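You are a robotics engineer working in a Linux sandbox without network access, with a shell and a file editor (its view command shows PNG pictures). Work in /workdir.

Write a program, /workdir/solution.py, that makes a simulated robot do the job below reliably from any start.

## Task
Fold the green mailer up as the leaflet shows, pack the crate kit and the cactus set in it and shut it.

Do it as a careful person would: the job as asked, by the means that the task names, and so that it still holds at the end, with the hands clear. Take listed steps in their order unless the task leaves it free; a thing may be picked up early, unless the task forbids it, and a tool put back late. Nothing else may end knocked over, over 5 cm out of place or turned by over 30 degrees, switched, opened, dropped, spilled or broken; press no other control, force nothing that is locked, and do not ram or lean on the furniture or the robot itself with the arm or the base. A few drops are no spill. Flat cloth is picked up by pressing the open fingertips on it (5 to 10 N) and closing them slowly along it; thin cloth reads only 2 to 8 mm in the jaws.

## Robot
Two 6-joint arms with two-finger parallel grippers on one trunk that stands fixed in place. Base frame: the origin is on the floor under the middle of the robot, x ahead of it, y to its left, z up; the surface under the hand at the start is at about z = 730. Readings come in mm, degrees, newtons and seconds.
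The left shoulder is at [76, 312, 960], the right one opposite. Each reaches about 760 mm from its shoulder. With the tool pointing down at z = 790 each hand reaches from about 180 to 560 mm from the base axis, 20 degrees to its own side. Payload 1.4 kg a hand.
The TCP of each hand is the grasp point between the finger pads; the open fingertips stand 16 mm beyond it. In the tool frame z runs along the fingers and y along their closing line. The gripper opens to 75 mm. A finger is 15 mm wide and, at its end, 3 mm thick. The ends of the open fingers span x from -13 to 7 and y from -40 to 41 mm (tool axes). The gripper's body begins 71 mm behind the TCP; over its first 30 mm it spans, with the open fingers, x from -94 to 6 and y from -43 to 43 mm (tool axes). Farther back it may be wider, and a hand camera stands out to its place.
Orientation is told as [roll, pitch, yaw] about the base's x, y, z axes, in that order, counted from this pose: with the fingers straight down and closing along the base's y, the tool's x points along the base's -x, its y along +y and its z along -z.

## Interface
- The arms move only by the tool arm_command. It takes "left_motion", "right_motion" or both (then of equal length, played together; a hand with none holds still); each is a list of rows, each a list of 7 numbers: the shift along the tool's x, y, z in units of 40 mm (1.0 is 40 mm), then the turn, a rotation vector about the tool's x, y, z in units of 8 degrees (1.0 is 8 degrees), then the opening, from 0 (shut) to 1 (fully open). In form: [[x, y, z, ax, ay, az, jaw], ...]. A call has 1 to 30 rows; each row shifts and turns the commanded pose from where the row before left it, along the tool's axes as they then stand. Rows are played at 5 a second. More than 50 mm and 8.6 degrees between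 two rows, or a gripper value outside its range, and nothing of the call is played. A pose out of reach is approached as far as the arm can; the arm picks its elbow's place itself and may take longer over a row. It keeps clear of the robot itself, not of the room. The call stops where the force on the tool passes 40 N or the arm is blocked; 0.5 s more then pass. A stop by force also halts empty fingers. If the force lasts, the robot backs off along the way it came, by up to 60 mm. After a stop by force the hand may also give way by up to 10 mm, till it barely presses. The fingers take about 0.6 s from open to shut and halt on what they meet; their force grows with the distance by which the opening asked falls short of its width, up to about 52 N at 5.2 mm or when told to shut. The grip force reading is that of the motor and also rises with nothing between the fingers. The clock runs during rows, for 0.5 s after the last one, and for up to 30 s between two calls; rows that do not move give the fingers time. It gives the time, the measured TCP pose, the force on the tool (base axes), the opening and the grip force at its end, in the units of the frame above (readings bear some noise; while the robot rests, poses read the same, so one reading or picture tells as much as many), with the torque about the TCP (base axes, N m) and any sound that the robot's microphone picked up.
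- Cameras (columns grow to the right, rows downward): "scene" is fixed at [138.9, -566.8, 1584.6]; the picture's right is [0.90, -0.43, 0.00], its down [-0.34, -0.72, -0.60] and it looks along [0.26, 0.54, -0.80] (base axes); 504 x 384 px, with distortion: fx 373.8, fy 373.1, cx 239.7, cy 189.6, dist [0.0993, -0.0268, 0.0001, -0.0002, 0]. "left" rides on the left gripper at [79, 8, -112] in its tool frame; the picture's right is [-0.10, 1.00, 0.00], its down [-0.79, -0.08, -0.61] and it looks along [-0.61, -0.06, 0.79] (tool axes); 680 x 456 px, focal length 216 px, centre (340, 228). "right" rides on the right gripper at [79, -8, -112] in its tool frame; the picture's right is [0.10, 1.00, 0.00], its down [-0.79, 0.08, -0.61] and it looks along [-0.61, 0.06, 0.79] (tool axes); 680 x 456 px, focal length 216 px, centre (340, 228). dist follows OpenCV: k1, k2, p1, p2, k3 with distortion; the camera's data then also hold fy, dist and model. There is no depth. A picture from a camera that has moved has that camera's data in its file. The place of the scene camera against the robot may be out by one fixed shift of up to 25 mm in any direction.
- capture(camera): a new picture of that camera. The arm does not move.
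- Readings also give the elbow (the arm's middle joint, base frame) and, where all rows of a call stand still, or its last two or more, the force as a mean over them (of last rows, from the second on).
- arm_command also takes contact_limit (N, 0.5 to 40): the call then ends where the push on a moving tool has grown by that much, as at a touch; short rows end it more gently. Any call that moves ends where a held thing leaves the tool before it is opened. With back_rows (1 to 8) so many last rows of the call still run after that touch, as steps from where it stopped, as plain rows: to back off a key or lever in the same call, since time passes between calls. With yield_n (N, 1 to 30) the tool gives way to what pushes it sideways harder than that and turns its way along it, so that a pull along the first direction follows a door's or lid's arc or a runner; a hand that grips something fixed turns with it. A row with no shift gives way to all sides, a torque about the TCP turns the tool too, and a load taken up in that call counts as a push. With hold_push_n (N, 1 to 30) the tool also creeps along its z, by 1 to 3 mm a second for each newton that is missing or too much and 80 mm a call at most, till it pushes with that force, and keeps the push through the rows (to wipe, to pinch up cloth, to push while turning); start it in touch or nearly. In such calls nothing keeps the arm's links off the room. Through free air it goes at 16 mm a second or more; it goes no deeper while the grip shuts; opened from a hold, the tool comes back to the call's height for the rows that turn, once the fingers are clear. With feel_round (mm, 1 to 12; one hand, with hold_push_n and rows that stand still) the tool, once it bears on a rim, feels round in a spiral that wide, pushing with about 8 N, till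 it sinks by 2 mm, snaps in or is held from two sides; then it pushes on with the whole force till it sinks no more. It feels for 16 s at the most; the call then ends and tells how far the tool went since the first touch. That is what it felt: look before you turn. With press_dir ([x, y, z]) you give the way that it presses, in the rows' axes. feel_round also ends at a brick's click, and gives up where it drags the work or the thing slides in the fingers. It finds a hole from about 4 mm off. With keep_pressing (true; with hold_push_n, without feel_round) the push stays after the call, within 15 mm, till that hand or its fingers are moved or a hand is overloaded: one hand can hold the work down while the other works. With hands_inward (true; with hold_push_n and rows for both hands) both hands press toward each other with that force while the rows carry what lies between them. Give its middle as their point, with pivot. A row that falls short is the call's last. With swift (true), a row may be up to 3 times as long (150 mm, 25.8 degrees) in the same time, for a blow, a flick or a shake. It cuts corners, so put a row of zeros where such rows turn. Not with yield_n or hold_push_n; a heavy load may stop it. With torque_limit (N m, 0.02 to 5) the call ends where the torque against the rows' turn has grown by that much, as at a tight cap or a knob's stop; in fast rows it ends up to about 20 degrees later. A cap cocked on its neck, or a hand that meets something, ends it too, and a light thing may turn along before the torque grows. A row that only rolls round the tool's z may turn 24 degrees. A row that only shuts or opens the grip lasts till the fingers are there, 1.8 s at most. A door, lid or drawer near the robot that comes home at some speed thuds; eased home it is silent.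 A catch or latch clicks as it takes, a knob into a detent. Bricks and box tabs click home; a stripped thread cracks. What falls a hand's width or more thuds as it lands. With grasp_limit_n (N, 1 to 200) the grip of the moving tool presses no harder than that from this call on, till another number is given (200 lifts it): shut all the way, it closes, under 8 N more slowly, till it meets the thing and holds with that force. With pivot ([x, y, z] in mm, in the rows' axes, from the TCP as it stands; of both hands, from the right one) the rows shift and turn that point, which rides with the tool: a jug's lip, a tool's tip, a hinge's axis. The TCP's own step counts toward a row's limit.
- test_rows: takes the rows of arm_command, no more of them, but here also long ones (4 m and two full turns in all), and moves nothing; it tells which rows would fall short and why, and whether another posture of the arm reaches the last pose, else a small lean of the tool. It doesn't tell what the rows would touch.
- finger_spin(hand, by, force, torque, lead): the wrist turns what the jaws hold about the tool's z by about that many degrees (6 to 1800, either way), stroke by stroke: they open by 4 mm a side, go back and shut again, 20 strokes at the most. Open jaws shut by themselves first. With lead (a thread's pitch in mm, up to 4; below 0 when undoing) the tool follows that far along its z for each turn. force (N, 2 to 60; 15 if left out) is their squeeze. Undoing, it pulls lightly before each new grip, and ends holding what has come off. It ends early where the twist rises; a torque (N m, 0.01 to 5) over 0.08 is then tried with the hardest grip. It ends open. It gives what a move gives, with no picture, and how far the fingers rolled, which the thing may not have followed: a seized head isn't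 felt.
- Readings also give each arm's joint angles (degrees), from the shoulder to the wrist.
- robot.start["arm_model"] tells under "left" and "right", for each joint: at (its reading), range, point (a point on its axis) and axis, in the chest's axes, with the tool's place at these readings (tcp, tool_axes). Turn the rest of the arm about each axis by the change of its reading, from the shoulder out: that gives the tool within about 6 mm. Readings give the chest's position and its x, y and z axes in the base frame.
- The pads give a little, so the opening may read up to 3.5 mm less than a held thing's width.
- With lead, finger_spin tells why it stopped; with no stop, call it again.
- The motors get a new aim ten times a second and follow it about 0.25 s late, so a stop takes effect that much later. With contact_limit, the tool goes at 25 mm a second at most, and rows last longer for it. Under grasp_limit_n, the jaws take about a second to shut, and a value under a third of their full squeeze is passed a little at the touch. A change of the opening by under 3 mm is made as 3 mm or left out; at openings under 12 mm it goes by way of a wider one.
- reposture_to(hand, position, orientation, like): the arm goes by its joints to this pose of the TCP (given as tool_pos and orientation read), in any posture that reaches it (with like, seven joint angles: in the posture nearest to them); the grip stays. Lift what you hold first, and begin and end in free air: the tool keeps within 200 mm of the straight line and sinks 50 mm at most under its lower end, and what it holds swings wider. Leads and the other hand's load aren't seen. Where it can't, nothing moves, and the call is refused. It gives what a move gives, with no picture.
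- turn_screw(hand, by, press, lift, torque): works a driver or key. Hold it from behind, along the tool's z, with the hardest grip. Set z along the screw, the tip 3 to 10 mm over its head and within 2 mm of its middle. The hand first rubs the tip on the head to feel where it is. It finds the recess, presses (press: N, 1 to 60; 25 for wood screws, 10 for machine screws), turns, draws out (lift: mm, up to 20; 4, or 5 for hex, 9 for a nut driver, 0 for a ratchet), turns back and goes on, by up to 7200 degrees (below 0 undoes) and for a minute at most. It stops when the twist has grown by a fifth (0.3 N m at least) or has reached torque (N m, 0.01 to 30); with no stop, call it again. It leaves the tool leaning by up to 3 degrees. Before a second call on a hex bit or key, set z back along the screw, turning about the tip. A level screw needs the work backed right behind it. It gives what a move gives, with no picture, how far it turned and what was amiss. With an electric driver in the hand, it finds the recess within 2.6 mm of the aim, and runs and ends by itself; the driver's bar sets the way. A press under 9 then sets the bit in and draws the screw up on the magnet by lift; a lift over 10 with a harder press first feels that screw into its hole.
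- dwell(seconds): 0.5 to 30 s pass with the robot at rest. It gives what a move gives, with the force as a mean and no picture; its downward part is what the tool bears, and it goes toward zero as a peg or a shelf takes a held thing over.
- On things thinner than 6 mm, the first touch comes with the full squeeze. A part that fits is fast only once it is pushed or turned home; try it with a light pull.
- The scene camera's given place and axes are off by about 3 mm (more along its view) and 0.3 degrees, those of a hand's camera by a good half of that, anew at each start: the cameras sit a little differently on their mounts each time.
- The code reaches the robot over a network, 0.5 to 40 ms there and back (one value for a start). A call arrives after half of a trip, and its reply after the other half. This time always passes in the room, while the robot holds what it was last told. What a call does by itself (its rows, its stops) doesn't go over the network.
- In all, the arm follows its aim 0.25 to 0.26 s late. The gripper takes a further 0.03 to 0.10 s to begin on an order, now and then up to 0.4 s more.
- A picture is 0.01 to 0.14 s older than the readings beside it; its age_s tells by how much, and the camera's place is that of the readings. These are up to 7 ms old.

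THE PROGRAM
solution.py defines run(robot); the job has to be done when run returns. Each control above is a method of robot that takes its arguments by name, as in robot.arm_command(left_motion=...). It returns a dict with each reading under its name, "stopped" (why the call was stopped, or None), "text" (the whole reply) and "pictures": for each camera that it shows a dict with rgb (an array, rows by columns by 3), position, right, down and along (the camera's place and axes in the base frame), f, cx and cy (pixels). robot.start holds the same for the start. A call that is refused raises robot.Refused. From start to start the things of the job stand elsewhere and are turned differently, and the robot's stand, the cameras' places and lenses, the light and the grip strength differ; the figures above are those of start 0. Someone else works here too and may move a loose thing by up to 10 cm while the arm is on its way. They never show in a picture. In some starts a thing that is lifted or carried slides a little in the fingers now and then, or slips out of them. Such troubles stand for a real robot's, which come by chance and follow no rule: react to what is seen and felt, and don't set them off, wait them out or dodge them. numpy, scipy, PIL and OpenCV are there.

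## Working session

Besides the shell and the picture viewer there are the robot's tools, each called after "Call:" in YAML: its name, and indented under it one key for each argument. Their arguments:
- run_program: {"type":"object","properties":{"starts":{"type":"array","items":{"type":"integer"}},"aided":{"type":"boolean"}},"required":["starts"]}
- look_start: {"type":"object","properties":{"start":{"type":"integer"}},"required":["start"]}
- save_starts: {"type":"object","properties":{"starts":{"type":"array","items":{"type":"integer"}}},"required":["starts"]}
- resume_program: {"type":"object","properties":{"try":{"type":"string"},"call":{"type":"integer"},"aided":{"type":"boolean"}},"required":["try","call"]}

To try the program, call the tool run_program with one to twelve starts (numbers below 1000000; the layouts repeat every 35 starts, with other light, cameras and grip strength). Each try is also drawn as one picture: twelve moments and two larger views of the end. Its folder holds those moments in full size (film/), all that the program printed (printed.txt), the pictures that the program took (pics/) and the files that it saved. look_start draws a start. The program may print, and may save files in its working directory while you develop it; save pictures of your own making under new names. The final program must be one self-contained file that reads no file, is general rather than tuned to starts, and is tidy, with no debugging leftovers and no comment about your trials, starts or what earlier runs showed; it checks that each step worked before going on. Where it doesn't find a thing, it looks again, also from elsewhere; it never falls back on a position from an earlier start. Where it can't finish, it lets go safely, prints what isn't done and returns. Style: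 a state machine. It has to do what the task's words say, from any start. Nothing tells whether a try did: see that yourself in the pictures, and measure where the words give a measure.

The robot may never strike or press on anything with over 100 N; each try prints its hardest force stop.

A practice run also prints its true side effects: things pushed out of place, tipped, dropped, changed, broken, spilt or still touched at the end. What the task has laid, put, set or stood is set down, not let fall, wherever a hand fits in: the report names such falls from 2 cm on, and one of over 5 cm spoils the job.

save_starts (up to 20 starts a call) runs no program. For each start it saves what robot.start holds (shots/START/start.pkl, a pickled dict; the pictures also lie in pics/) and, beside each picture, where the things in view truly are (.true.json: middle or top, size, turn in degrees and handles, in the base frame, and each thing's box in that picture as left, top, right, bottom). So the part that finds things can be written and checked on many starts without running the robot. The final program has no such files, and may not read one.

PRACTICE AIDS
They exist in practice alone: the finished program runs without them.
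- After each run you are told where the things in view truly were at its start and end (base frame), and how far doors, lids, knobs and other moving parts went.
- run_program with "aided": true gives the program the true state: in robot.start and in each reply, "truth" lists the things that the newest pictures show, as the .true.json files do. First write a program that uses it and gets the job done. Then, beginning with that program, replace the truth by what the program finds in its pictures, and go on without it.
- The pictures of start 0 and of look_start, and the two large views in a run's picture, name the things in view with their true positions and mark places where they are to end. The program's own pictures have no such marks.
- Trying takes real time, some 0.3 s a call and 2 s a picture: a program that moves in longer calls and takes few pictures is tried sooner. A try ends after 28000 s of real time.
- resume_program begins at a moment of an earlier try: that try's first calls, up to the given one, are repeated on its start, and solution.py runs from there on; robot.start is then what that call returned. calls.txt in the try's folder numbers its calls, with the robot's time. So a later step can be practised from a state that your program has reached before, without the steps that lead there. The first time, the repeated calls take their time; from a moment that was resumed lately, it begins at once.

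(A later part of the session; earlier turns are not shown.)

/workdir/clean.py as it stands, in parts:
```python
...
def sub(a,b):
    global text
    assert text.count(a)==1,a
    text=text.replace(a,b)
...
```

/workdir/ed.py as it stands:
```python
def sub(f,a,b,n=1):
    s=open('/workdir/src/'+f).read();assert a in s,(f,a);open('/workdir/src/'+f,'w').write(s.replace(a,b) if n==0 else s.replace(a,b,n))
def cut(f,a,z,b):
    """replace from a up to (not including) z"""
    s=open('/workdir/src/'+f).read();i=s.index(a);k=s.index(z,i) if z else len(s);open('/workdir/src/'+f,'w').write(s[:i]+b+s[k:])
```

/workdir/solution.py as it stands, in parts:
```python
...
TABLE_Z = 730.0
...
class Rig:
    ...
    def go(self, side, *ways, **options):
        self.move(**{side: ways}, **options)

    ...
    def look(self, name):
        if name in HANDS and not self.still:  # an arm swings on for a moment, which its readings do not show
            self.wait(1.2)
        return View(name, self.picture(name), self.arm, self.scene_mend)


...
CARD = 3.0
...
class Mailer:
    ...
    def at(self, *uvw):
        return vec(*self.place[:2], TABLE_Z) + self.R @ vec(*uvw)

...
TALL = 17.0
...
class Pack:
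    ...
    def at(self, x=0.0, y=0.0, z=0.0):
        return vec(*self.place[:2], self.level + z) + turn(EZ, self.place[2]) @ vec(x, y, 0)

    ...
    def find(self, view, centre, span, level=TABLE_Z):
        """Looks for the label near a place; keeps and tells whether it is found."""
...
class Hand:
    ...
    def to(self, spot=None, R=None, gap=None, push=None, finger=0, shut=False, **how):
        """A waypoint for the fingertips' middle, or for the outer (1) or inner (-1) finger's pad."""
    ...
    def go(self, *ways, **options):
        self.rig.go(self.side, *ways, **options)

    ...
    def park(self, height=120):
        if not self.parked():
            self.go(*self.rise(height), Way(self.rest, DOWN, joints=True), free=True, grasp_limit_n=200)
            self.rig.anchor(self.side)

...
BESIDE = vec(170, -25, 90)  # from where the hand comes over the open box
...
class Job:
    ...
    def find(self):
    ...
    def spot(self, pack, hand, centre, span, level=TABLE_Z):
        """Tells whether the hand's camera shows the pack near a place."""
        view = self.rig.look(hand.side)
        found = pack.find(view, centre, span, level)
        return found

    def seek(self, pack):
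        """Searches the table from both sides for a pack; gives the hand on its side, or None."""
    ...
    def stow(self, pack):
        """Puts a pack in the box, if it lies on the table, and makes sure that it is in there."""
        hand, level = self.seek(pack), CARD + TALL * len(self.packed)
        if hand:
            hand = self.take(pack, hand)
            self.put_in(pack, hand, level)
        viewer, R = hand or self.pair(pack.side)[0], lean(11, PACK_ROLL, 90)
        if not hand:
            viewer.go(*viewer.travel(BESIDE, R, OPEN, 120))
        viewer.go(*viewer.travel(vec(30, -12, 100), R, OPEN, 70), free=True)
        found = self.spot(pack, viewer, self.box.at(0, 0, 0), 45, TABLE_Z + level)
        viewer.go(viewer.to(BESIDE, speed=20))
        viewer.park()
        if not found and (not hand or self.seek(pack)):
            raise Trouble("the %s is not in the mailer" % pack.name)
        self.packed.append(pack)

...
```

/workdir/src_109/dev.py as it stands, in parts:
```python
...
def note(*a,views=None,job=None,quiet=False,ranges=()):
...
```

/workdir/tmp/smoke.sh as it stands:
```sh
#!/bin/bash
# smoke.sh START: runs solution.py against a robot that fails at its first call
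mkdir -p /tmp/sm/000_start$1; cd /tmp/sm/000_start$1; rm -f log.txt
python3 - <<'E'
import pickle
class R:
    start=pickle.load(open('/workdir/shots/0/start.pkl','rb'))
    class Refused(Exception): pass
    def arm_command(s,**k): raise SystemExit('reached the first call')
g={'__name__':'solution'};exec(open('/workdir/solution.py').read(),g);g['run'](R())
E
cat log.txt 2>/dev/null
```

```bash
cd /workdir && cat > tmp/e1.py <<'EOF'
from ed import *
sub('g_5.py','''        found = self.spot(pack, viewer, self.box.at(0, 0, 0), 45, TABLE_Z + level)
        viewer.go(viewer.to(BESIDE, speed=20))
        viewer.park()
        if not found and (not hand or self.seek(pack)):
''','''        view = self.rig.look(viewer.side)
        uppermost = [each for k, each in enumerate(self.packed + [pack])
                     if each.find(view, self.box.at(0, 0, 0), 45, TABLE_Z + CARD + TALL * k)]
        note("pack", pack.name[:4], np.round(pack.scores[:2], 2).tolist(), len(uppermost), views=[view], job=None)
        viewer.go(viewer.to(BESIDE, speed=20))
        viewer.park()
        if uppermost != [pack] and (not hand or self.seek(pack)):
''')
EOF
PYTHONPATH=. python3 tmp/e1.py; cat src/g_7.py; python3 clean.py; diff clean_109.py solution.py
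```

```text
    def shift_to(self, goal):
        """Slides the mailer to a place, unless it stands there: by its front wall or, once the tuck hangs over that, by a side."""
        def room(hand):
            hands = [Hand(self.rig, hand.side, Mailer(place)) for place in (self.box.place, goal)]
            if by_side:
                return min(self.side_grip(there)[2] for there in hands)
            return min(hand.arm.reach(way.tip, way.R) for way in (self.wall_grip(there, 15) for there in hands))

        off, by_side = self.box.place - goal, self.box.angle["tuck"] > 30
        if abs(off[0] - 2) < 17 and abs(off[1]) < 18 and abs(wrap(off[2])) < 7:
            return
        self.left.park()
        self.right.park()
        hand = max((self.left, self.right), key=room)
        if by_side:
            spot = self.hold_side(hand, 0)
        else:
            self.take_wall(hand, 15)
        self.box.place = goal.copy()
        hand.go(hand.to(spot + EZ, speed=8) if by_side else self.wall_grip(hand, 15, 0, EZ, speed=8), free=True)
        self.rig.settle(hand.side, within=1.5)
        (self.leave_side if by_side else self.let_go)(hand)
        self.survey({})

    def survey(self, ranges):
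        """With the hands away: finds the mailer and the creases named in `ranges`, from elsewhere if need be."""
        if self.observe(["left", "right", "scene"], ranges) < LIKELY:
            self.look_around()
            if self.observe(["left", "right", "scene"], ranges) < LIKELY:
                raise Trouble("the mailer is not in sight")

    def stand_clear(self):
        """Sets down and lets go of whatever is held, and takes both hands away, the one that holds the mailer last."""
        def attempt(hand, move):
            try:
                move()
            except self.mishaps:
                self.rig.halt(hand.side)

        for side in HANDS:
            self.rig.halt(side)
        (carrier, ways), self.set_down = self.set_down or (None, ()), None
        if carrier and carrier.arm.gap > 0.8:
            attempt(carrier, lambda: carrier.go(*ways))
        for hand in sorted((self.left, self.right), key=lambda hand: hand is self.holder):
            if not hand.parked():
                attempt(hand, lambda: hand.go(Way(jaw=min(1.0, (hand.arm.gap + 32) / OPEN), rows=5)))
                for _ in range(3):
                    attempt(hand, lambda: hand.go(hand.back(28)))
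                attempt(hand, lambda: hand.go(*hand.rise(130)))
                attempt(hand, lambda: hand.park(0))

    def states(self):
        def folded(name, least):
            return lambda: self.box.angle[name] > least

        walls, lid = {"back": (60, 95), "front": (60, 92)}, {"lid": (-15, 25)}
        states = [State("find the blank", self.find), State("clear the way", self.clear_way),
                  State("slide the blank into place", lambda: self.bring(self.flat_place), {}),
                  State("fold the front wall", self.fold_front, {"front": (0, 105)}, folded("front", 72), 7),
                  State("fold the back wall", self.fold_back, {"back": (-5, 105), "front": (50, 95), "lid": (-10, 30)},
                        lambda: self.back_set and self.box.angle["back"] > 70, 6)]
        for side, end in (("right", "back"), ("left", "back"), ("left", "front"), ("right", "front")):
            name = "%s %s ear" % (side, end)
            states.append(State("fold the " + name, partial(self.fold_ear, side, end), {**walls, name: (-70, 115)}, folded(name, 76)))
        for side in ("right", "left"):
            outer = {side + " outer": (0, 95), **walls}
            states.append(State("raise the %s side" % side, partial(self.raise_side, side), outer, folded(side + " outer", 22)))
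            states.append(State("roll the %s side" % side, partial(self.roll_side, side),
                                outer, lambda side=side: side in self.locked))
        for pack in self.packs:
            states.append(State("pack the " + pack.name, partial(self.stow, pack), {}, lambda pack=pack: pack in self.packed, 5, False))
        states.append(State("fold the tuck", self.fold_tuck, {"tuck": (-15, 90), **lid}, folded("tuck", 40)))
        for side in ("right", "left"):
            name = side + " wing"
            states.append(State("fold the " + name, partial(self.fold_wing, side), {name: (-15, 120), **lid}, folded(name, 84)))
        states.append(State("tip the lid", self.tip_lid, {"lid": (-5, 45), "tuck": (30, 95)}, folded("lid", 14)))
        return states + [State("shut the lid", self.shut_lid, {"lid": (0, 94), "tuck": (20, 98)}, folded("lid", 82))]

    def pass_through(self, state):
        """Acts, looks, and acts again until the state's work is seen to be done; gives what went wrong, or None."""
        trouble, lost = None, False
        for _ in range(state.tries):
            try:
                if lost:
                    self.survey(state.ranges)
                    if state.worked and state.worked():
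                        return None
                if state.at_home and self.box.angle["back"] > 70 and self.box.angle["lid"] < 18:
                    self.shift_to(self.home)
                if state.ranges is not None and len(self.locked) < 2:
                    self.keep_clear()
                state.action()
                if state.worked is None:
                    return None
                self.survey({k: span for k, span in state.ranges.items() if k.split()[0] not in self.locked or "wing" in k})
                if state.worked():
                    return None
                trouble, lost = "the card does not stay folded", False
            except self.mishaps as mishap:
                trouble, lost = str(mishap), state.ranges is not None
                mishap_note(mishap)
                self.stand_clear()
            save("r%d" % self.rig.robot.n, self, "RETRY " + trouble)
            print("At %.0f s, trying to %s: %s." % (self.rig.reply["t"], state.name, trouble))
        return trouble

    def work(self, first=0, last=99):
        """Runs the state machine: a state is left for the next one only once its work is done."""
        states = self.states()
        for number, state in list(enumerate(states))[first:last]:
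            save("s%d" % number, self, state.name)
            trouble = self.pass_through(state)
            if trouble:
                print("Not done: %s (%s)." % ("; ".join(s.name for s in states[number:]), trouble))
                log("GAVE UP")
                return
        save("end", self, "END")
        print("The mailer is packed and shut.")
UNDEFINED name
UNDEFINED data
UNDEFINED panel
2105 lines; longest 149
1797c1797,1799
<         found = self.spot(pack, viewer, self.box.at(0, 0, 0), 45, TABLE_Z + level)
---
>         view = self.rig.look(viewer.side)
>         uppermost = [each for k, each in enumerate(self.packed + [pack])
>                      if each.find(view, self.box.at(0, 0, 0), 45, TABLE_Z + CARD + TALL * k)]
1800c1802
<         if not found and (not hand or self.seek(pack)):
---
>         if uppermost != [pack] and (not hand or self.seek(pack)):
```

```bash
cd /workdir && rm -rf src_109 && cp -r src src_109 && cp solution.py clean_109.py && tmp/smoke.sh 0
```

```text
reached the first call
```

Call:
run_program:
  starts: [371,373,374,375,376,378,379,380,382,383,384,395]

```text
start 371: the program ran to its end; ended at 1357 s after 672 calls; force stops 0; side effects: none; picture: runs/109_start371/film.png
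truly, at the start (base frame, mm): green mailer middle [418.0, 107.0, 731.0], turned -109.0 degrees; crate kit middle [601.0, 269.0, 738.0], turned -19.0 degrees; green mailer inside top [422.0, 106.0, 733.0], turned -109.0 degrees; cactus set middle [461.0, -168.0, 738.0], turned -22.0 degrees; stair tread middle [418.0, -570.0, 772.0], turned -180.0 degrees; stair tread middle [321.0, -570.0, 772.0], turned -180.0 degrees; newel post middle [520.0, -542.0, 769.0], turned 180.0 degrees; stair tread middle [418.0, -662.0, 772.0], turned -180.0 degrees; stair tread middle [321.0, -662.0, 772.0], turned -180.0 degrees; pole sleeve middle [570.0, -542.0, 763.0], turned 180.0 degrees; glazed roof panel middle [168.0, -560.0, 738.0], turned 180.0 degrees; tiled stair base middle [570.0, -675.0, 839.0], turned 180.0 degrees; green mailer left inner wall middle [476.0, 274.0, 731.0], turned to -0.0 degrees (shut 90.0, open 0.0); green mailer left front ear middle [380.0, 228.0, 731.0], turned to -0.0 degrees (shut 90.0, open 0.0); stair tread middle [718.0, -564.0, 772.0], turned 0.0 degrees; green mailer left wall top middle [466.0, 244.0, 731.0], turned to -0.0 degrees (shut 90.0, open 0.0)
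truly, at the end (base frame, mm): stair tread middle [321.0, -570.0, 772.0], turned -180.0 degrees; glazed roof panel middle [168.0, -560.0, 738.0], turned 180.0 degrees; stair tread middle [418.0, -570.0, 772.0], turned -180.0 degrees; stair tread middle [321.0, -662.0, 772.0], turned -180.0 degrees; green mailer left wall top middle [415.0, 72.0, 790.0], turned to 82.8 degrees (shut 90.0, open 0.0); stair tread middle [418.0, -662.0, 772.0], turned -180.0 degrees; green mailer right wall top middle [421.0, -88.0, 790.0], turned to 78.5 degrees (shut 90.0, open 0.0); green mailer left outer wall middle [415.0, 76.0, 761.0], turned to 89.6 degrees (shut 90.0, open 0.0); green mailer left inner wall middle [415.0, 68.0, 762.0], turned to 96.4 degrees (shut 90.0, open 0.0); green mailer right outer wall middle [422.0, -91.0, 761.0], turned to 89.6 degrees (shut 90.0, open 0.0); green mailer right inner wall middle [421.0, -84.0, 763.0], turned to 100.6 degrees (shut 90.0, open 0.0); green mailer front wall middle [369.0, -10.0, 760.0], turned to 89.1 degrees (shut 90.0, open 0.0); green mailer lid middle [418.0, -8.0, 787.0], turned to 91.2 degrees (shut 90.0, open 0.0)
truly, parts that move: green mailer left inner wall turns from 90 (shut) to 0 (open) degrees: -0 at the start, -0 to 110 on the way, 96.4 at the end; green mailer left front ear turns from 90 (shut) to 0 (open) degrees: -0 at the start, -10.5 to 147.6 on the way, 89.4 at the end; green mailer left wall top turns from 90 (shut) to 0 (open) degrees: -0 at the start, -0 to 98.3 on the way, 82.8 at the end; green mailer left outer wall turns from 90 (shut) to 0 (open) degrees: -0 at the start, -0 to 90.4 on the way, 89.6 at the end; green mailer front wall turns from 90 (shut) to 0 (open) degrees: 0 at the start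, 0 to 139.8 on the way, 89.1 at the end; green mailer left back ear turns from 90 (shut) to 0 (open) degrees: 0 at the start, -16.5 to 157.5 on the way, 89.4 at the end; green mailer back wall turns from 90 (shut) to 0 (open) degrees: -0 at the start, -0.2 to 143.9 on the way, 91.3 at the end; green mailer right front ear turns from 90 (shut) to 0 (open) degrees: -0 at the start, -10.5 to 153.7 on the way, 89.4 at the end
The mailer is packed and shut.

start 373: the program ran to its end; ended at 1377 s after 667 calls; force stops 0; side effects: none; picture: runs/109_start373/film.png
truly, at the start (base frame, mm): green mailer middle [424.0, -139.0, 731.0], turned -90.0 degrees; crate kit middle [615.0, 75.0, 738.0], turned -151.0 degrees; green mailer inside top [428.0, -139.0, 733.0], turned -90.0 degrees; cactus set middle [581.0, -321.0, 738.0], turned -12.0 degrees; glazed roof panel middle [168.0, -710.0, 738.0], turned 180.0 degrees; stair tread middle [321.0, -720.0, 772.0], turned -180.0 degrees; stair tread middle [418.0, -720.0, 772.0], turned -180.0 degrees; green mailer right inner wall middle [424.0, -316.0, 731.0], turned to -0.0 degrees (shut 90.0, open 0.0); green mailer right front ear middle [348.0, -240.0, 731.0], turned to -0.0 degrees (shut 90.0, open 0.0); green mailer right wall top middle [424.0, -284.0, 731.0], turned to -0.0 degrees (shut 90.0, open 0.0); stair tread middle [321.0, -812.0, 772.0], turned -180.0 degrees; green mailer right outer wall middle [424.0, -252.0, 731.0], turned to -0.0 degrees (shut 90.0, open 0.0); newel post middle [520.0, -692.0, 769.0], turned 180.0 degrees; stair tread middle [418.0, -812.0, 772.0], turned -180.0 degrees; pole sleeve middle [570.0, -692.0, 763.0], turned 180.0 degrees
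truly, at the end (base frame, mm): green mailer right wall top middle [407.0, -78.0, 790.0], turned to 80.0 degrees (shut 90.0, open 0.0); green mailer left wall top middle [392.0, 82.0, 790.0], turned to 83.9 degrees (shut 90.0, open 0.0); green mailer right outer wall middle [408.0, -81.0, 761.0], turned to 89.6 degrees (shut 90.0, open 0.0); green mailer left outer wall middle [391.0, 85.0, 761.0], turned to 89.5 degrees (shut 90.0, open 0.0); green mailer right inner wall middle [407.0, -74.0, 763.0], turned to 99.2 degrees (shut 90.0, open 0.0); green mailer left inner wall middle [392.0, 78.0, 762.0], turned to 95.3 degrees (shut 90.0, open 0.0); stair tread middle [321.0, -720.0, 772.0], turned -180.0 degrees; glazed roof panel middle [168.0, -710.0, 738.0], turned 180.0 degrees; stair tread middle [418.0, -720.0, 772.0], turned -180.0 degrees; green mailer front wall middle [351.0, -3.0, 760.0], turned to 89.1 degrees (shut 90.0, open 0.0); green mailer lid middle [400.0, 2.0, 787.0], turned to 91.2 degrees (shut 90.0, open 0.0); newel post middle [520.0, -692.0, 769.0], turned 180.0 degrees; green mailer back wall middle [447.0, 7.0, 761.0], turned to 91.3 degrees (shut 90.0, open 0.0)
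truly, parts that move: green mailer right inner wall turns from 90 (shut) to 0 (open) degrees: -0 at the start, -0.4 to 116.2 on the way, 99.2 at the end; green mailer right front ear turns from 90 (shut) to 0 (open) degrees: -0 at the start, -13.7 to 157.9 on the way, 89.4 at the end; green mailer right wall top turns from 90 (shut) to 0 (open) degrees: -0 at the start, -0.3 to 96.9 on the way, 80 at the end; green mailer right outer wall turns from 90 (shut) to 0 (open) degrees: -0 at the start, -4.9 to 90.4 on the way, 89.6 at the end; green mailer front wall turns from 90 (shut) to 0 (open) degrees: 0 at the start, 0 to 141.3 on the way, 89.1 at the end; green mailer right back ear turns from 90 (shut) to 0 (open) degrees: 0 at the start, -18.4 to 148.9 on the way, 89.4 at the end; green mailer back wall turns from 90 (shut) to 0 (open) degrees: -0 at the start, -0.3 to 144.4 on the way, 91.3 at the end; green mailer right lid wing turns from 90 (shut) to 0 (open) degrees: 0 at the start, 0 to 159.3 on the way, 95 at the end
At 1071 s, trying to fold the tuck: the card does not stay folded.
The mailer is packed and shut.

start 374: the program ran to its end; ended at 1347 s after 656 calls; force stops 0; side effects: none; picture: runs/109_start374/film.png
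truly, at the start (base frame, mm): green mailer middle [364.0, -79.0, 731.0], turned -121.0 degrees; crate kit middle [576.0, 78.0, 738.0], turned 38.0 degrees; green mailer inside top [367.0, -81.0, 733.0], turned -121.0 degrees; cactus set middle [508.0, -313.0, 738.0], turned -12.0 degrees; stair tread middle [271.0, -670.0, 772.0], turned -180.0 degrees; stair tread middle [368.0, -670.0, 772.0], turned -180.0 degrees; newel post middle [470.0, -642.0, 769.0], turned 180.0 degrees; stair tread middle [271.0, -762.0, 772.0], turned -180.0 degrees; glazed roof panel middle [118.0, -660.0, 738.0], turned 180.0 degrees; stair tread middle [368.0, -762.0, 772.0], turned -180.0 degrees; pole sleeve middle [520.0, -642.0, 763.0], turned 180.0 degrees; tiled stair base middle [520.0, -775.0, 839.0], turned 180.0 degrees; green mailer right inner wall middle [274.0, -230.0, 731.0], turned to -0.0 degrees (shut 90.0, open 0.0); green mailer right wall top middle [290.0, -203.0, 731.0], turned to -0.0 degrees (shut 90.0, open 0.0); green mailer right lid wing middle [448.0, -237.0, 731.0], turned to 0.0 degrees (shut 90.0, open 0.0); green mailer right back ear middle [378.0, -204.0, 731.0], turned to 0.0 degrees (shut 90.0, open 0.0)
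truly, at the end (base frame, mm): stair tread middle [271.0, -670.0, 772.0], turned -180.0 degrees; green mailer left wall top middle [413.0, 91.0, 790.0], turned to 87.9 degrees (shut 90.0, open 0.0); stair tread middle [368.0, -670.0, 772.0], turned -180.0 degrees; green mailer right wall top middle [419.0, -69.0, 790.0], turned to 82.5 degrees (shut 90.0, open 0.0); newel post middle [470.0, -642.0, 769.0], turned 180.0 degrees; green mailer left outer wall middle [413.0, 94.0, 761.0], turned to 89.5 degrees (shut 90.0, open 0.0); green mailer right outer wall middle [419.0, -72.0, 761.0], turned to 89.6 degrees (shut 90.0, open 0.0); green mailer left inner wall middle [414.0, 87.0, 762.0], turned to 91.3 degrees (shut 90.0, open 0.0); green mailer left lid wing middle [415.0, 82.0, 767.0], turned to 91.4 degrees (shut 90.0, open 0.0); green mailer right inner wall middle [419.0, -65.0, 762.0], turned to 96.7 degrees (shut 90.0, open 0.0); glazed roof panel middle [118.0, -660.0, 738.0], turned 180.0 degrees; pole sleeve middle [520.0, -642.0, 763.0], turned 180.0 degrees; green mailer front wall middle [367.0, 9.0, 760.0], turned to 89.1 degrees (shut 90.0, open 0.0); green mailer lid middle [416.0, 11.0, 787.0], turned to 91.2 degrees (shut 90.0, open 0.0); stair tread middle [271.0, -762.0, 772.0], turned -180.0 degrees; stair tread middle [368.0, -762.0, 772.0], turned -180.0 degrees
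truly, parts that move: green mailer right inner wall turns from 90 (shut) to 0 (open) degrees: -0 at the start, -0 to 115.8 on the way, 96.7 at the end; green mailer right wall top turns from 90 (shut) to 0 (open) degrees: -0 at the start, -0 to 93.7 on the way, 82.5 at the end; green mailer right lid wing turns from 90 (shut) to 0 (open) degrees: 0 at the start, 0 to 161 on the way, 96.3 at the end; green mailer right back ear turns from 90 (shut) to 0 (open) degrees: 0 at the start, -14.7 to 155.5 on the way, 89.4 at the end; green mailer right outer wall turns from 90 (shut) to 0 (open) degrees: -0 at the start, -0.4 to 90.4 on the way, 89.6 at the end; green mailer right front ear turns from 90 (shut) to 0 (open) degrees: -0 at the start, -11 to 153.5 on the way, 89.4 at the end; green mailer back wall turns from 90 (shut) to 0 (open) degrees: -0 at the start, -0.3 to 143.2 on the way, 91.3 at the end; green mailer lid turns from 90 (shut) to 0 (open) degrees: -0 at the start, -1.4 to 91.5 on the way, 91.2 at the end
The mailer is packed and shut.

start 375: the program ran to its end; ended at 1316 s after 639 calls; force stops 0; side effects: none; picture: runs/109_start375/film.png
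truly, at the start (base frame, mm): green mailer middle [423.0, 25.0, 731.0], turned -101.0 degrees; crate kit middle [629.0, 183.0, 738.0], turned 130.0 degrees; green mailer inside top [427.0, 25.0, 733.0], turned -101.0 degrees; cactus set middle [503.0, -256.0, 738.0], turned 67.0 degrees; stair tread middle [321.0, -670.0, 772.0], turned -180.0 degrees; glazed roof panel middle [168.0, -660.0, 738.0], turned 180.0 degrees; stair tread middle [418.0, -670.0, 772.0], turned -180.0 degrees; newel post middle [520.0, -642.0, 769.0], turned 180.0 degrees; stair tread middle [321.0, -762.0, 772.0], turned -180.0 degrees; stair tread middle [418.0, -762.0, 772.0], turned -180.0 degrees; green mailer left inner wall middle [457.0, 199.0, 731.0], turned to -0.0 degrees (shut 90.0, open 0.0); green mailer right inner wall middle [390.0, -148.0, 731.0], turned to -0.0 degrees (shut 90.0, open 0.0); green mailer left wall top middle [451.0, 168.0, 731.0], turned to -0.0 degrees (shut 90.0, open 0.0); green mailer left front ear middle [368.0, 139.0, 731.0], turned to -0.0 degrees (shut 90.0, open 0.0)
truly, at the end (base frame, mm): stair tread middle [321.0, -670.0, 772.0], turned -180.0 degrees; glazed roof panel middle [168.0, -660.0, 738.0], turned 180.0 degrees; green mailer left wall top middle [406.0, 77.0, 790.0], turned to 82.7 degrees (shut 90.0, open 0.0); green mailer right wall top middle [409.0, -83.0, 790.0], turned to 78.2 degrees (shut 90.0, open 0.0); green mailer left outer wall middle [406.0, 81.0, 761.0], turned to 89.6 degrees (shut 90.0, open 0.0); green mailer left inner wall middle [406.0, 74.0, 762.0], turned to 96.6 degrees (shut 90.0, open 0.0); green mailer right outer wall middle [410.0, -86.0, 761.0], turned to 89.6 degrees (shut 90.0, open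 0.0); stair tread middle [418.0, -670.0, 772.0], turned -180.0 degrees; green mailer right inner wall middle [409.0, -79.0, 763.0], turned to 101.0 degrees (shut 90.0, open 0.0); newel post middle [520.0, -642.0, 769.0], turned 180.0 degrees; green mailer front wall middle [359.0, -4.0, 760.0], turned to 89.1 degrees (shut 90.0, open 0.0); green mailer lid middle [408.0, -3.0, 787.0], turned to 91.3 degrees (shut 90.0, open 0.0); stair tread middle [321.0, -762.0, 772.0], turned -180.0 degrees; stair tread middle [418.0, -762.0, 772.0], turned -180.0 degrees; green mailer back wall middle [456.0, -2.0, 761.0], turned to 91.3 degrees (shut 90.0, open 0.0)
truly, parts that move: green mailer left inner wall turns from 90 (shut) to 0 (open) degrees: -0 at the start, -0 to 116 on the way, 96.6 at the end; green mailer right inner wall turns from 90 (shut) to 0 (open) degrees: -0 at the start, -0.3 to 116.9 on the way, 101 at the end; green mailer left wall top turns from 90 (shut) to 0 (open) degrees: -0 at the start, -0 to 98.2 on the way, 82.7 at the end; green mailer left front ear turns from 90 (shut) to 0 (open) degrees: -0 at the start, -10.1 to 153.3 on the way, 89.4 at the end; green mailer right wall top turns from 90 (shut) to 0 (open) degrees: -0 at the start, -0.3 to 89.9 on the way, 78.2 at the end; green mailer left outer wall turns from 90 (shut) to 0 (open) degrees: -0 at the start, -0 to 90.4 on the way, 89.6 at the end; green mailer right outer wall turns from 90 (shut) to 0 (open) degrees: -0 at the start, -3.9 to 90.4 on the way, 89.6 at the end; green mailer right front ear turns from 90 (shut) to 0 (open) degrees: -0 at the start, -10.1 to 150.2 on the way, 89.4 at the end
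The mailer is packed and shut.

start 376: the program ran to its end; ended at 1328 s after 636 calls; force stops 0; side effects: none; picture: runs/109_start376/film.png
truly, at the start (base frame, mm): green mailer middle [336.0, -109.0, 731.0], turned -97.0 degrees; crate kit middle [513.0, 135.0, 738.0], turned -6.0 degrees; green mailer inside top [340.0, -109.0, 733.0], turned -97.0 degrees; cactus set middle [548.0, -271.0, 738.0], turned 165.0 degrees; stair tread middle [271.0, -720.0, 772.0], turned -180.0 degrees; green mailer right inner wall middle [315.0, -284.0, 731.0], turned to -0.0 degrees (shut 90.0, open 0.0); glazed roof panel middle [118.0, -710.0, 738.0], turned 180.0 degrees; stair tread middle [368.0, -720.0, 772.0], turned -180.0 degrees; green mailer right wall top middle [319.0, -253.0, 731.0], turned to -0.0 degrees (shut 90.0, open 0.0); green mailer right outer wall middle [322.0, -221.0, 731.0], turned to -0.0 degrees (shut 90.0, open 0.0); green mailer right front ear middle [248.0, -200.0, 731.0], turned to -0.0 degrees (shut 90.0, open 0.0); stair tread middle [271.0, -812.0, 772.0], turned -180.0 degrees; green mailer right back ear middle [399.0, -218.0, 731.0], turned to 0.0 degrees (shut 90.0, open 0.0); stair tread middle [368.0, -812.0, 772.0], turned -180.0 degrees; green mailer left inner wall middle [357.0, 66.0, 731.0], turned to -0.0 degrees (shut 90.0, open 0.0)
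truly, at the end (base frame, mm): green mailer right wall top middle [407.0, -77.0, 790.0], turned to 81.0 degrees (shut 90.0, open 0.0); green mailer left wall top middle [390.0, 82.0, 790.0], turned to 83.6 degrees (shut 90.0, open 0.0); green mailer right outer wall middle [407.0, -80.0, 761.0], turned to 89.6 degrees (shut 90.0, open 0.0); green mailer left outer wall middle [390.0, 86.0, 761.0], turned to 89.5 degrees (shut 90.0, open 0.0); green mailer right inner wall middle [406.0, -73.0, 762.0], turned to 98.2 degrees (shut 90.0, open 0.0); green mailer left inner wall middle [390.0, 79.0, 762.0], turned to 95.6 degrees (shut 90.0, open 0.0); stair tread middle [271.0, -720.0, 772.0], turned -180.0 degrees; stair tread middle [368.0, -720.0, 772.0], turned -180.0 degrees; newel post middle [470.0, -692.0, 769.0], turned 180.0 degrees; glazed roof panel middle [118.0, -710.0, 738.0], turned 180.0 degrees; green mailer front wall middle [350.0, -2.0, 760.0], turned to 89.1 degrees (shut 90.0, open 0.0); green mailer lid middle [399.0, 3.0, 787.0], turned to 91.2 degrees (shut 90.0, open 0.0); pole sleeve middle [520.0, -692.0, 763.0], turned 180.0 degrees; green mailer back wall middle [446.0, 8.0, 761.0], turned to 91.3 degrees (shut 90.0, open 0.0)
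truly, parts that move: green mailer right inner wall turns from 90 (shut) to 0 (open) degrees: -0 at the start, -0 to 119 on the way, 98.2 at the end; green mailer right wall top turns from 90 (shut) to 0 (open) degrees: -0 at the start, -0 to 93.8 on the way, 81 at the end; green mailer right outer wall turns from 90 (shut) to 0 (open) degrees: -0 at the start, -1.1 to 90.5 on the way, 89.6 at the end; green mailer right front ear turns from 90 (shut) to 0 (open) degrees: -0 at the start, -11 to 155.4 on the way, 89.4 at the end; green mailer right back ear turns from 90 (shut) to 0 (open) degrees: 0 at the start, -18 to 149.8 on the way, 89.4 at the end; green mailer left inner wall turns from 90 (shut) to 0 (open) degrees: -0 at the start, -0 to 115.6 on the way, 95.6 at the end; green mailer right lid wing turns from 90 (shut) to 0 (open) degrees: 0 at the start, 0 to 157.6 on the way, 93 at the end; green mailer front wall turns from 90 (shut) to 0 (open) degrees: 0 at the start, 0 to 140 on the way, 89.1 at the end
The mailer is packed and shut.

start 378: the program ran to its end; ended at 1468 s after 741 calls; force stops 0; side effects: none; picture: runs/109_start378/film.png
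truly, at the start (base frame, mm): green mailer middle [347.0, -73.0, 731.0], turned -106.0 degrees; crate kit middle [595.0, 110.0, 738.0], turned 3.0 degrees; green mailer inside top [351.0, -74.0, 733.0], turned -106.0 degrees; cactus set middle [608.0, -281.0, 738.0], turned -20.0 degrees; stair tread middle [271.0, -670.0, 772.0], turned -180.0 degrees; stair tread middle [368.0, -670.0, 772.0], turned -180.0 degrees; newel post middle [470.0, -642.0, 769.0], turned 180.0 degrees; stair tread middle [271.0, -762.0, 772.0], turned -180.0 degrees; glazed roof panel middle [118.0, -660.0, 738.0], turned 180.0 degrees; stair tread middle [368.0, -762.0, 772.0], turned -180.0 degrees; pole sleeve middle [520.0, -642.0, 763.0], turned 180.0 degrees; tiled stair base middle [520.0, -775.0, 839.0], turned 180.0 degrees; green mailer right inner wall middle [298.0, -242.0, 731.0], turned to -0.0 degrees (shut 90.0, open 0.0); green mailer left inner wall middle [396.0, 96.0, 731.0], turned to -0.0 degrees (shut 90.0, open 0.0); green mailer right wall top middle [307.0, -212.0, 731.0], turned to -0.0 degrees (shut 90.0, open 0.0); green mailer left wall top middle [387.0, 66.0, 731.0], turned to -0.0 degrees (shut 90.0, open 0.0)
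truly, at the end (base frame, mm): stair tread middle [271.0, -670.0, 772.0], turned -180.0 degrees; green mailer left wall top middle [398.0, 81.0, 790.0], turned to 86.0 degrees (shut 90.0, open 0.0); stair tread middle [368.0, -670.0, 772.0], turned -180.0 degrees; green mailer right wall top middle [398.0, -79.0, 790.0], turned to 79.5 degrees (shut 90.0, open 0.0); green mailer left outer wall middle [398.0, 85.0, 761.0], turned to 89.5 degrees (shut 90.0, open 0.0); glazed roof panel middle [118.0, -660.0, 738.0], turned 180.0 degrees; green mailer left inner wall middle [398.0, 78.0, 762.0], turned to 93.2 degrees (shut 90.0, open 0.0); green mailer right outer wall middle [398.0, -82.0, 761.0], turned to 89.6 degrees (shut 90.0, open 0.0); newel post middle [470.0, -642.0, 769.0], turned 180.0 degrees; green mailer right inner wall middle [398.0, -75.0, 763.0], turned to 99.7 degrees (shut 90.0, open 0.0); pole sleeve middle [520.0, -642.0, 763.0], turned 180.0 degrees; green mailer front wall middle [349.0, 1.0, 760.0], turned to 89.1 degrees (shut 90.0, open 0.0); stair tread middle [271.0, -762.0, 772.0], turned -180.0 degrees; green mailer lid middle [398.0, 1.0, 787.0], turned to 91.3 degrees (shut 90.0, open 0.0); stair tread middle [368.0, -762.0, 772.0], turned -180.0 degrees; green mailer back wall middle [446.0, 1.0, 761.0], turned to 91.3 degrees (shut 90.0, open 0.0)
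truly, parts that move: green mailer right inner wall turns from 90 (shut) to 0 (open) degrees: -0 at the start, -0.1 to 114.2 on the way, 99.7 at the end; green mailer left inner wall turns from 90 (shut) to 0 (open) degrees: -0 at the start, -0 to 107.4 on the way, 93.2 at the end; green mailer right wall top turns from 90 (shut) to 0 (open) degrees: -0 at the start, -0.3 to 96 on the way, 79.5 at the end; green mailer left wall top turns from 90 (shut) to 0 (open) degrees: -0 at the start, -0 to 98.2 on the way, 86 at the end; green mailer right outer wall turns from 90 (shut) to 0 (open) degrees: -0 at the start, -3.1 to 90.4 on the way, 89.6 at the end; green mailer right back ear turns from 90 (shut) to 0 (open) degrees: 0 at the start, -18.3 to 152.6 on the way, 89.4 at the end; green mailer right front ear turns from 90 (shut) to 0 (open) degrees: -0 at the start, -8 to 152.4 on the way, 89.4 at the end; green mailer right lid wing turns from 90 (shut) to 0 (open) degrees: 0 at the start, 0 to 159.6 on the way, 95.3 at the end
At 196 s, trying to fold the front wall: the front wall does not lift.
At 235 s, trying to fold the front wall: the front wall does not lift.
At 272 s, trying to fold the front wall: the front wall does not lift.
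At 308 s, trying to fold the front wall: the front wall does not lift.
The mailer is packed and shut.

start 379: the program ran to its end; ended at 1284 s after 633 calls; force stops 0; side effects: none; picture: runs/109_start379/film.png
truly, at the start (base frame, mm): green mailer middle [391.0, 10.0, 731.0], turned -104.0 degrees; crate kit middle [567.0, 199.0, 738.0], turned 80.0 degrees; green mailer inside top [395.0, 9.0, 733.0], turned -104.0 degrees; cactus set middle [598.0, -213.0, 738.0], turned 21.0 degrees; stair tread middle [321.0, -620.0, 772.0], turned -180.0 degrees; stair tread middle [418.0, -620.0, 772.0], turned -180.0 degrees; newel post middle [520.0, -592.0, 769.0], turned 180.0 degrees; stair tread middle [321.0, -712.0, 772.0], turned -180.0 degrees; glazed roof panel middle [168.0, -610.0, 738.0], turned 180.0 degrees; stair tread middle [418.0, -712.0, 772.0], turned -180.0 degrees; pole sleeve middle [570.0, -592.0, 763.0], turned 180.0 degrees; tiled stair base middle [570.0, -725.0, 839.0], turned 180.0 degrees; green mailer left inner wall middle [433.0, 181.0, 731.0], turned to -0.0 degrees (shut 90.0, open 0.0); green mailer right inner wall middle [350.0, -162.0, 731.0], turned to -0.0 degrees (shut 90.0, open 0.0); green mailer left wall top middle [425.0, 150.0, 731.0], turned to -0.0 degrees (shut 90.0, open 0.0); stair tread middle [718.0, -614.0, 772.0], turned 0.0 degrees
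truly, at the end (base frame, mm): stair tread middle [321.0, -620.0, 772.0], turned -180.0 degrees; glazed roof panel middle [168.0, -610.0, 738.0], turned 180.0 degrees; stair tread middle [418.0, -620.0, 772.0], turned -180.0 degrees; green mailer right wall top middle [413.0, -91.0, 790.0], turned to 82.9 degrees (shut 90.0, open 0.0); green mailer left wall top middle [408.0, 69.0, 790.0], turned to 87.3 degrees (shut 90.0, open 0.0); green mailer right outer wall middle [413.0, -95.0, 761.0], turned to 89.6 degrees (shut 90.0, open 0.0); green mailer left outer wall middle [408.0, 72.0, 761.0], turned to 89.5 degrees (shut 90.0, open 0.0); green mailer right inner wall middle [413.0, -87.0, 762.0], turned to 96.4 degrees (shut 90.0, open 0.0); green mailer left inner wall middle [408.0, 65.0, 762.0], turned to 92.0 degrees (shut 90.0, open 0.0); green mailer right lid wing middle [414.0, -81.0, 766.0], turned to 94.4 degrees (shut 90.0, open 0.0); stair tread middle [321.0, -712.0, 772.0], turned -180.0 degrees; stair tread middle [418.0, -712.0, 772.0], turned -180.0 degrees; green mailer front wall middle [362.0, -13.0, 760.0], turned to 89.1 degrees (shut 90.0, open 0.0); green mailer lid middle [411.0, -11.0, 787.0], turned to 91.5 degrees (shut 90.0, open 0.0); green mailer back wall middle [458.0, -10.0, 761.0], turned to 91.3 degrees (shut 90.0, open 0.0)
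truly, parts that move: green mailer left inner wall turns from 90 (shut) to 0 (open) degrees: -0 at the start, -0 to 110.7 on the way, 92 at the end; green mailer right inner wall turns from 90 (shut) to 0 (open) degrees: -0 at the start, -0 to 118 on the way, 96.4 at the end; green mailer left wall top turns from 90 (shut) to 0 (open) degrees: -0 at the start, -0 to 98.2 on the way, 87.3 at the end; green mailer left front ear turns from 90 (shut) to 0 (open) degrees: -0 at the start, -10.2 to 151.6 on the way, 89.4 at the end; green mailer right wall top turns from 90 (shut) to 0 (open) degrees: -0 at the start, -0 to 95.1 on the way, 82.9 at the end; green mailer right outer wall turns from 90 (shut) to 0 (open) degrees: -0 at the start, -0.4 to 90.5 on the way, 89.6 at the end; green mailer left outer wall turns from 90 (shut) to 0 (open) degrees: -0 at the start, -0 to 90.4 on the way, 89.5 at the end; green mailer right front ear turns from 90 (shut) to 0 (open) degrees: -0 at the start, -10.2 to 152.7 on the way, 89.4 at the end
The mailer is packed and shut.

start 380: the program ran to its end; ended at 1497 s after 737 calls; force stops 1, the hardest at 40 N; side effects: none; picture: runs/109_start380/film.png
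truly, at the start (base frame, mm): green mailer middle [325.0, 86.0, 731.0], turned -118.0 degrees; crate kit middle [525.0, 231.0, 738.0], turned -117.0 degrees; green mailer inside top [328.0, 84.0, 733.0], turned -118.0 degrees; cactus set middle [413.0, -152.0, 738.0], turned 164.0 degrees; newel post middle [420.0, -542.0, 769.0], turned 180.0 degrees; pole sleeve middle [470.0, -542.0, 763.0], turned 180.0 degrees; stair tread middle [318.0, -570.0, 772.0], turned -180.0 degrees; stair tread middle [221.0, -570.0, 772.0], turned -180.0 degrees; stair tread middle [318.0, -662.0, 772.0], turned -180.0 degrees; tiled stair base middle [470.0, -675.0, 839.0], turned 180.0 degrees; stair tread middle [618.0, -564.0, 772.0], turned 0.0 degrees; stair landing middle [618.0, -669.0, 772.0], turned 0.0 degrees; green mailer left front ear middle [305.0, 210.0, 731.0], turned to -0.0 degrees (shut 90.0, open 0.0); green mailer left inner wall middle [408.0, 241.0, 731.0], turned to -0.0 degrees (shut 90.0, open 0.0); green mailer left wall top middle [393.0, 213.0, 731.0], turned to -0.0 degrees (shut 90.0, open 0.0); green mailer left outer wall middle [378.0, 185.0, 731.0], turned to -0.0 degrees (shut 90.0, open 0.0)
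truly, at the end (base frame, mm): stair tread middle [318.0, -570.0, 772.0], turned -180.0 degrees; stair tread middle [221.0, -570.0, 772.0], turned -180.0 degrees; newel post middle [420.0, -542.0, 769.0], turned 180.0 degrees; stair tread middle [318.0, -662.0, 772.0], turned -180.0 degrees; stair tread middle [221.0, -662.0, 772.0], turned -180.0 degrees; green mailer left wall top middle [413.0, 83.0, 790.0], turned to 86.3 degrees (shut 90.0, open 0.0); green mailer left outer wall middle [413.0, 87.0, 761.0], turned to 89.5 degrees (shut 90.0, open 0.0); green mailer right wall top middle [420.0, -77.0, 790.0], turned to 78.5 degrees (shut 90.0, open 0.0); green mailer left inner wall middle [413.0, 79.0, 762.0], turned to 93.0 degrees (shut 90.0, open 0.0); green mailer right outer wall middle [420.0, -80.0, 761.0], turned to 89.6 degrees (shut 90.0, open 0.0); green mailer right inner wall middle [420.0, -73.0, 763.0], turned to 100.7 degrees (shut 90.0, open 0.0); green mailer right lid wing middle [421.0, -68.0, 766.0], turned to 92.3 degrees (shut 90.0, open 0.0); tiled stair base middle [470.0, -675.0, 839.0], turned 180.0 degrees; green mailer front wall middle [368.0, 1.0, 760.0], turned to 89.1 degrees (shut 90.0, open 0.0); green mailer tuck flap middle [371.0, 1.0, 760.0], turned to 88.4 degrees (shut 90.0, open 0.0); green mailer lid middle [417.0, 3.0, 787.0], turned to 91.2 degrees (shut 90.0, open 0.0)
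truly, parts that move: green mailer left front ear turns from 90 (shut) to 0 (open) degrees: -0 at the start, -7.3 to 149.5 on the way, 89.4 at the end; green mailer left inner wall turns from 90 (shut) to 0 (open) degrees: -0 at the start, -0 to 111.1 on the way, 93 at the end; green mailer left wall top turns from 90 (shut) to 0 (open) degrees: -0 at the start, -0 to 98.9 on the way, 86.3 at the end; green mailer left outer wall turns from 90 (shut) to 0 (open) degrees: -0 at the start, -0 to 90.4 on the way, 89.5 at the end; green mailer front wall turns from 90 (shut) to 0 (open) degrees: 0 at the start, 0 to 138.2 on the way, 89.1 at the end; green mailer left back ear turns from 90 (shut) to 0 (open) degrees: 0 at the start, -14.9 to 166.9 on the way, 89.5 at the end; green mailer right inner wall turns from 90 (shut) to 0 (open) degrees: -0 at the start, -0 to 114.1 on the way, 100.7 at the end; green mailer back wall turns from 90 (shut) to 0 (open) degrees: -0 at the start, -0.4 to 143.7 on the way, 91.3 at the end
At 247 s, trying to fold the front wall: a move was cut short: stopped in row 4 (right hand): the force on the tool passed its limit at 40 N (the readings are from after the stop); the commanded pose is now the measured one.
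At 878 s, trying to raise the left side: the mailer slid in the fingers.
The mailer is packed and shut.

start 382: the program ran to its end; ended at 1298 s after 642 calls; force stops 0; side effects: none; picture: runs/109_start382/film.png
truly, at the start (base frame, mm): green mailer middle [409.0, -1.0, 731.0], turned -105.0 degrees; crate kit middle [604.0, 239.0, 738.0], turned -54.0 degrees; green mailer inside top [412.0, -2.0, 733.0], turned -105.0 degrees; cactus set middle [657.0, -204.0, 738.0], turned -27.0 degrees; green mailer right front ear middle [310.0, -80.0, 731.0], turned to -0.0 degrees (shut 90.0, open 0.0); green mailer right inner wall middle [364.0, -172.0, 731.0], turned to -0.0 degrees (shut 90.0, open 0.0); green mailer right wall top middle [372.0, -141.0, 731.0], turned to -0.0 degrees (shut 90.0, open 0.0); green mailer right outer wall middle [380.0, -110.0, 731.0], turned to -0.0 degrees (shut 90.0, open 0.0); green mailer right back ear middle [457.0, -118.0, 731.0], turned to 0.0 degrees (shut 90.0, open 0.0); green mailer front wall middle [334.0, 18.0, 731.0], turned to 0.0 degrees (shut 90.0, open 0.0); green mailer back wall middle [484.0, -20.0, 731.0], turned to -0.0 degrees (shut 90.0, open 0.0); green mailer right lid wing middle [534.0, -129.0, 731.0], turned to 0.0 degrees (shut 90.0, open 0.0); green mailer left front ear middle [360.0, 116.0, 731.0], turned to -0.0 degrees (shut 90.0, open 0.0); green mailer lid middle [557.0, -39.0, 731.0], turned to -0.0 degrees (shut 90.0, open 0.0); green mailer left outer wall middle [437.0, 108.0, 731.0], turned to -0.0 degrees (shut 90.0, open 0.0); green mailer left back ear middle [507.0, 78.0, 731.0], turned to 0.0 degrees (shut 90.0, open 0.0)
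truly, at the end (base frame, mm): stair tread middle [321.0, -570.0, 772.0], turned -180.0 degrees; glazed roof panel middle [168.0, -560.0, 738.0], turned 180.0 degrees; stair tread middle [418.0, -570.0, 772.0], turned -180.0 degrees; stair tread middle [321.0, -662.0, 772.0], turned -180.0 degrees; green mailer left wall top middle [389.0, 86.0, 790.0], turned to 82.2 degrees (shut 90.0, open 0.0); green mailer left outer wall middle [389.0, 89.0, 761.0], turned to 89.6 degrees (shut 90.0, open 0.0); green mailer left inner wall middle [389.0, 82.0, 762.0], turned to 97.1 degrees (shut 90.0, open 0.0); green mailer right wall top middle [396.0, -74.0, 790.0], turned to 82.7 degrees (shut 90.0, open 0.0); stair tread middle [418.0, -662.0, 772.0], turned -180.0 degrees; green mailer right outer wall middle [396.0, -78.0, 761.0], turned to 89.6 degrees (shut 90.0, open 0.0); green mailer right inner wall middle [395.0, -71.0, 762.0], turned to 96.5 degrees (shut 90.0, open 0.0); green mailer front wall middle [343.0, 4.0, 760.0], turned to 89.1 degrees (shut 90.0, open 0.0); green mailer lid middle [392.0, 6.0, 787.0], turned to 91.5 degrees (shut 90.0, open 0.0); green mailer back wall middle [440.0, 8.0, 761.0], turned to 91.3 degrees (shut 90.0, open 0.0)
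truly, parts that move: green mailer right front ear turns from 90 (shut) to 0 (open) degrees: -0 at the start, -11.2 to 154.2 on the way, 89.4 at the end; green mailer right inner wall turns from 90 (shut) to 0 (open) degrees: -0 at the start, -0 to 118.1 on the way, 96.5 at the end; green mailer right wall top turns from 90 (shut) to 0 (open) degrees: -0 at the start, -0 to 95.3 on the way, 82.7 at the end; green mailer right outer wall turns from 90 (shut) to 0 (open) degrees: -0 at the start, -0.4 to 90.4 on the way, 89.6 at the end; green mailer right back ear turns from 90 (shut) to 0 (open) degrees: 0 at the start, -15.6 to 160.6 on the way, 89.4 at the end; green mailer front wall turns from 90 (shut) to 0 (open) degrees: 0 at the start, 0 to 140.1 on the way, 89.1 at the end; green mailer back wall turns from 90 (shut) to 0 (open) degrees: -0 at the start, -0.4 to 143.5 on the way, 91.3 at the end; green mailer right lid wing turns from 90 (shut) to 0 (open) degrees: 0 at the start, 0 to 158.9 on the way, 94.8 at the end
The mailer is packed and shut.

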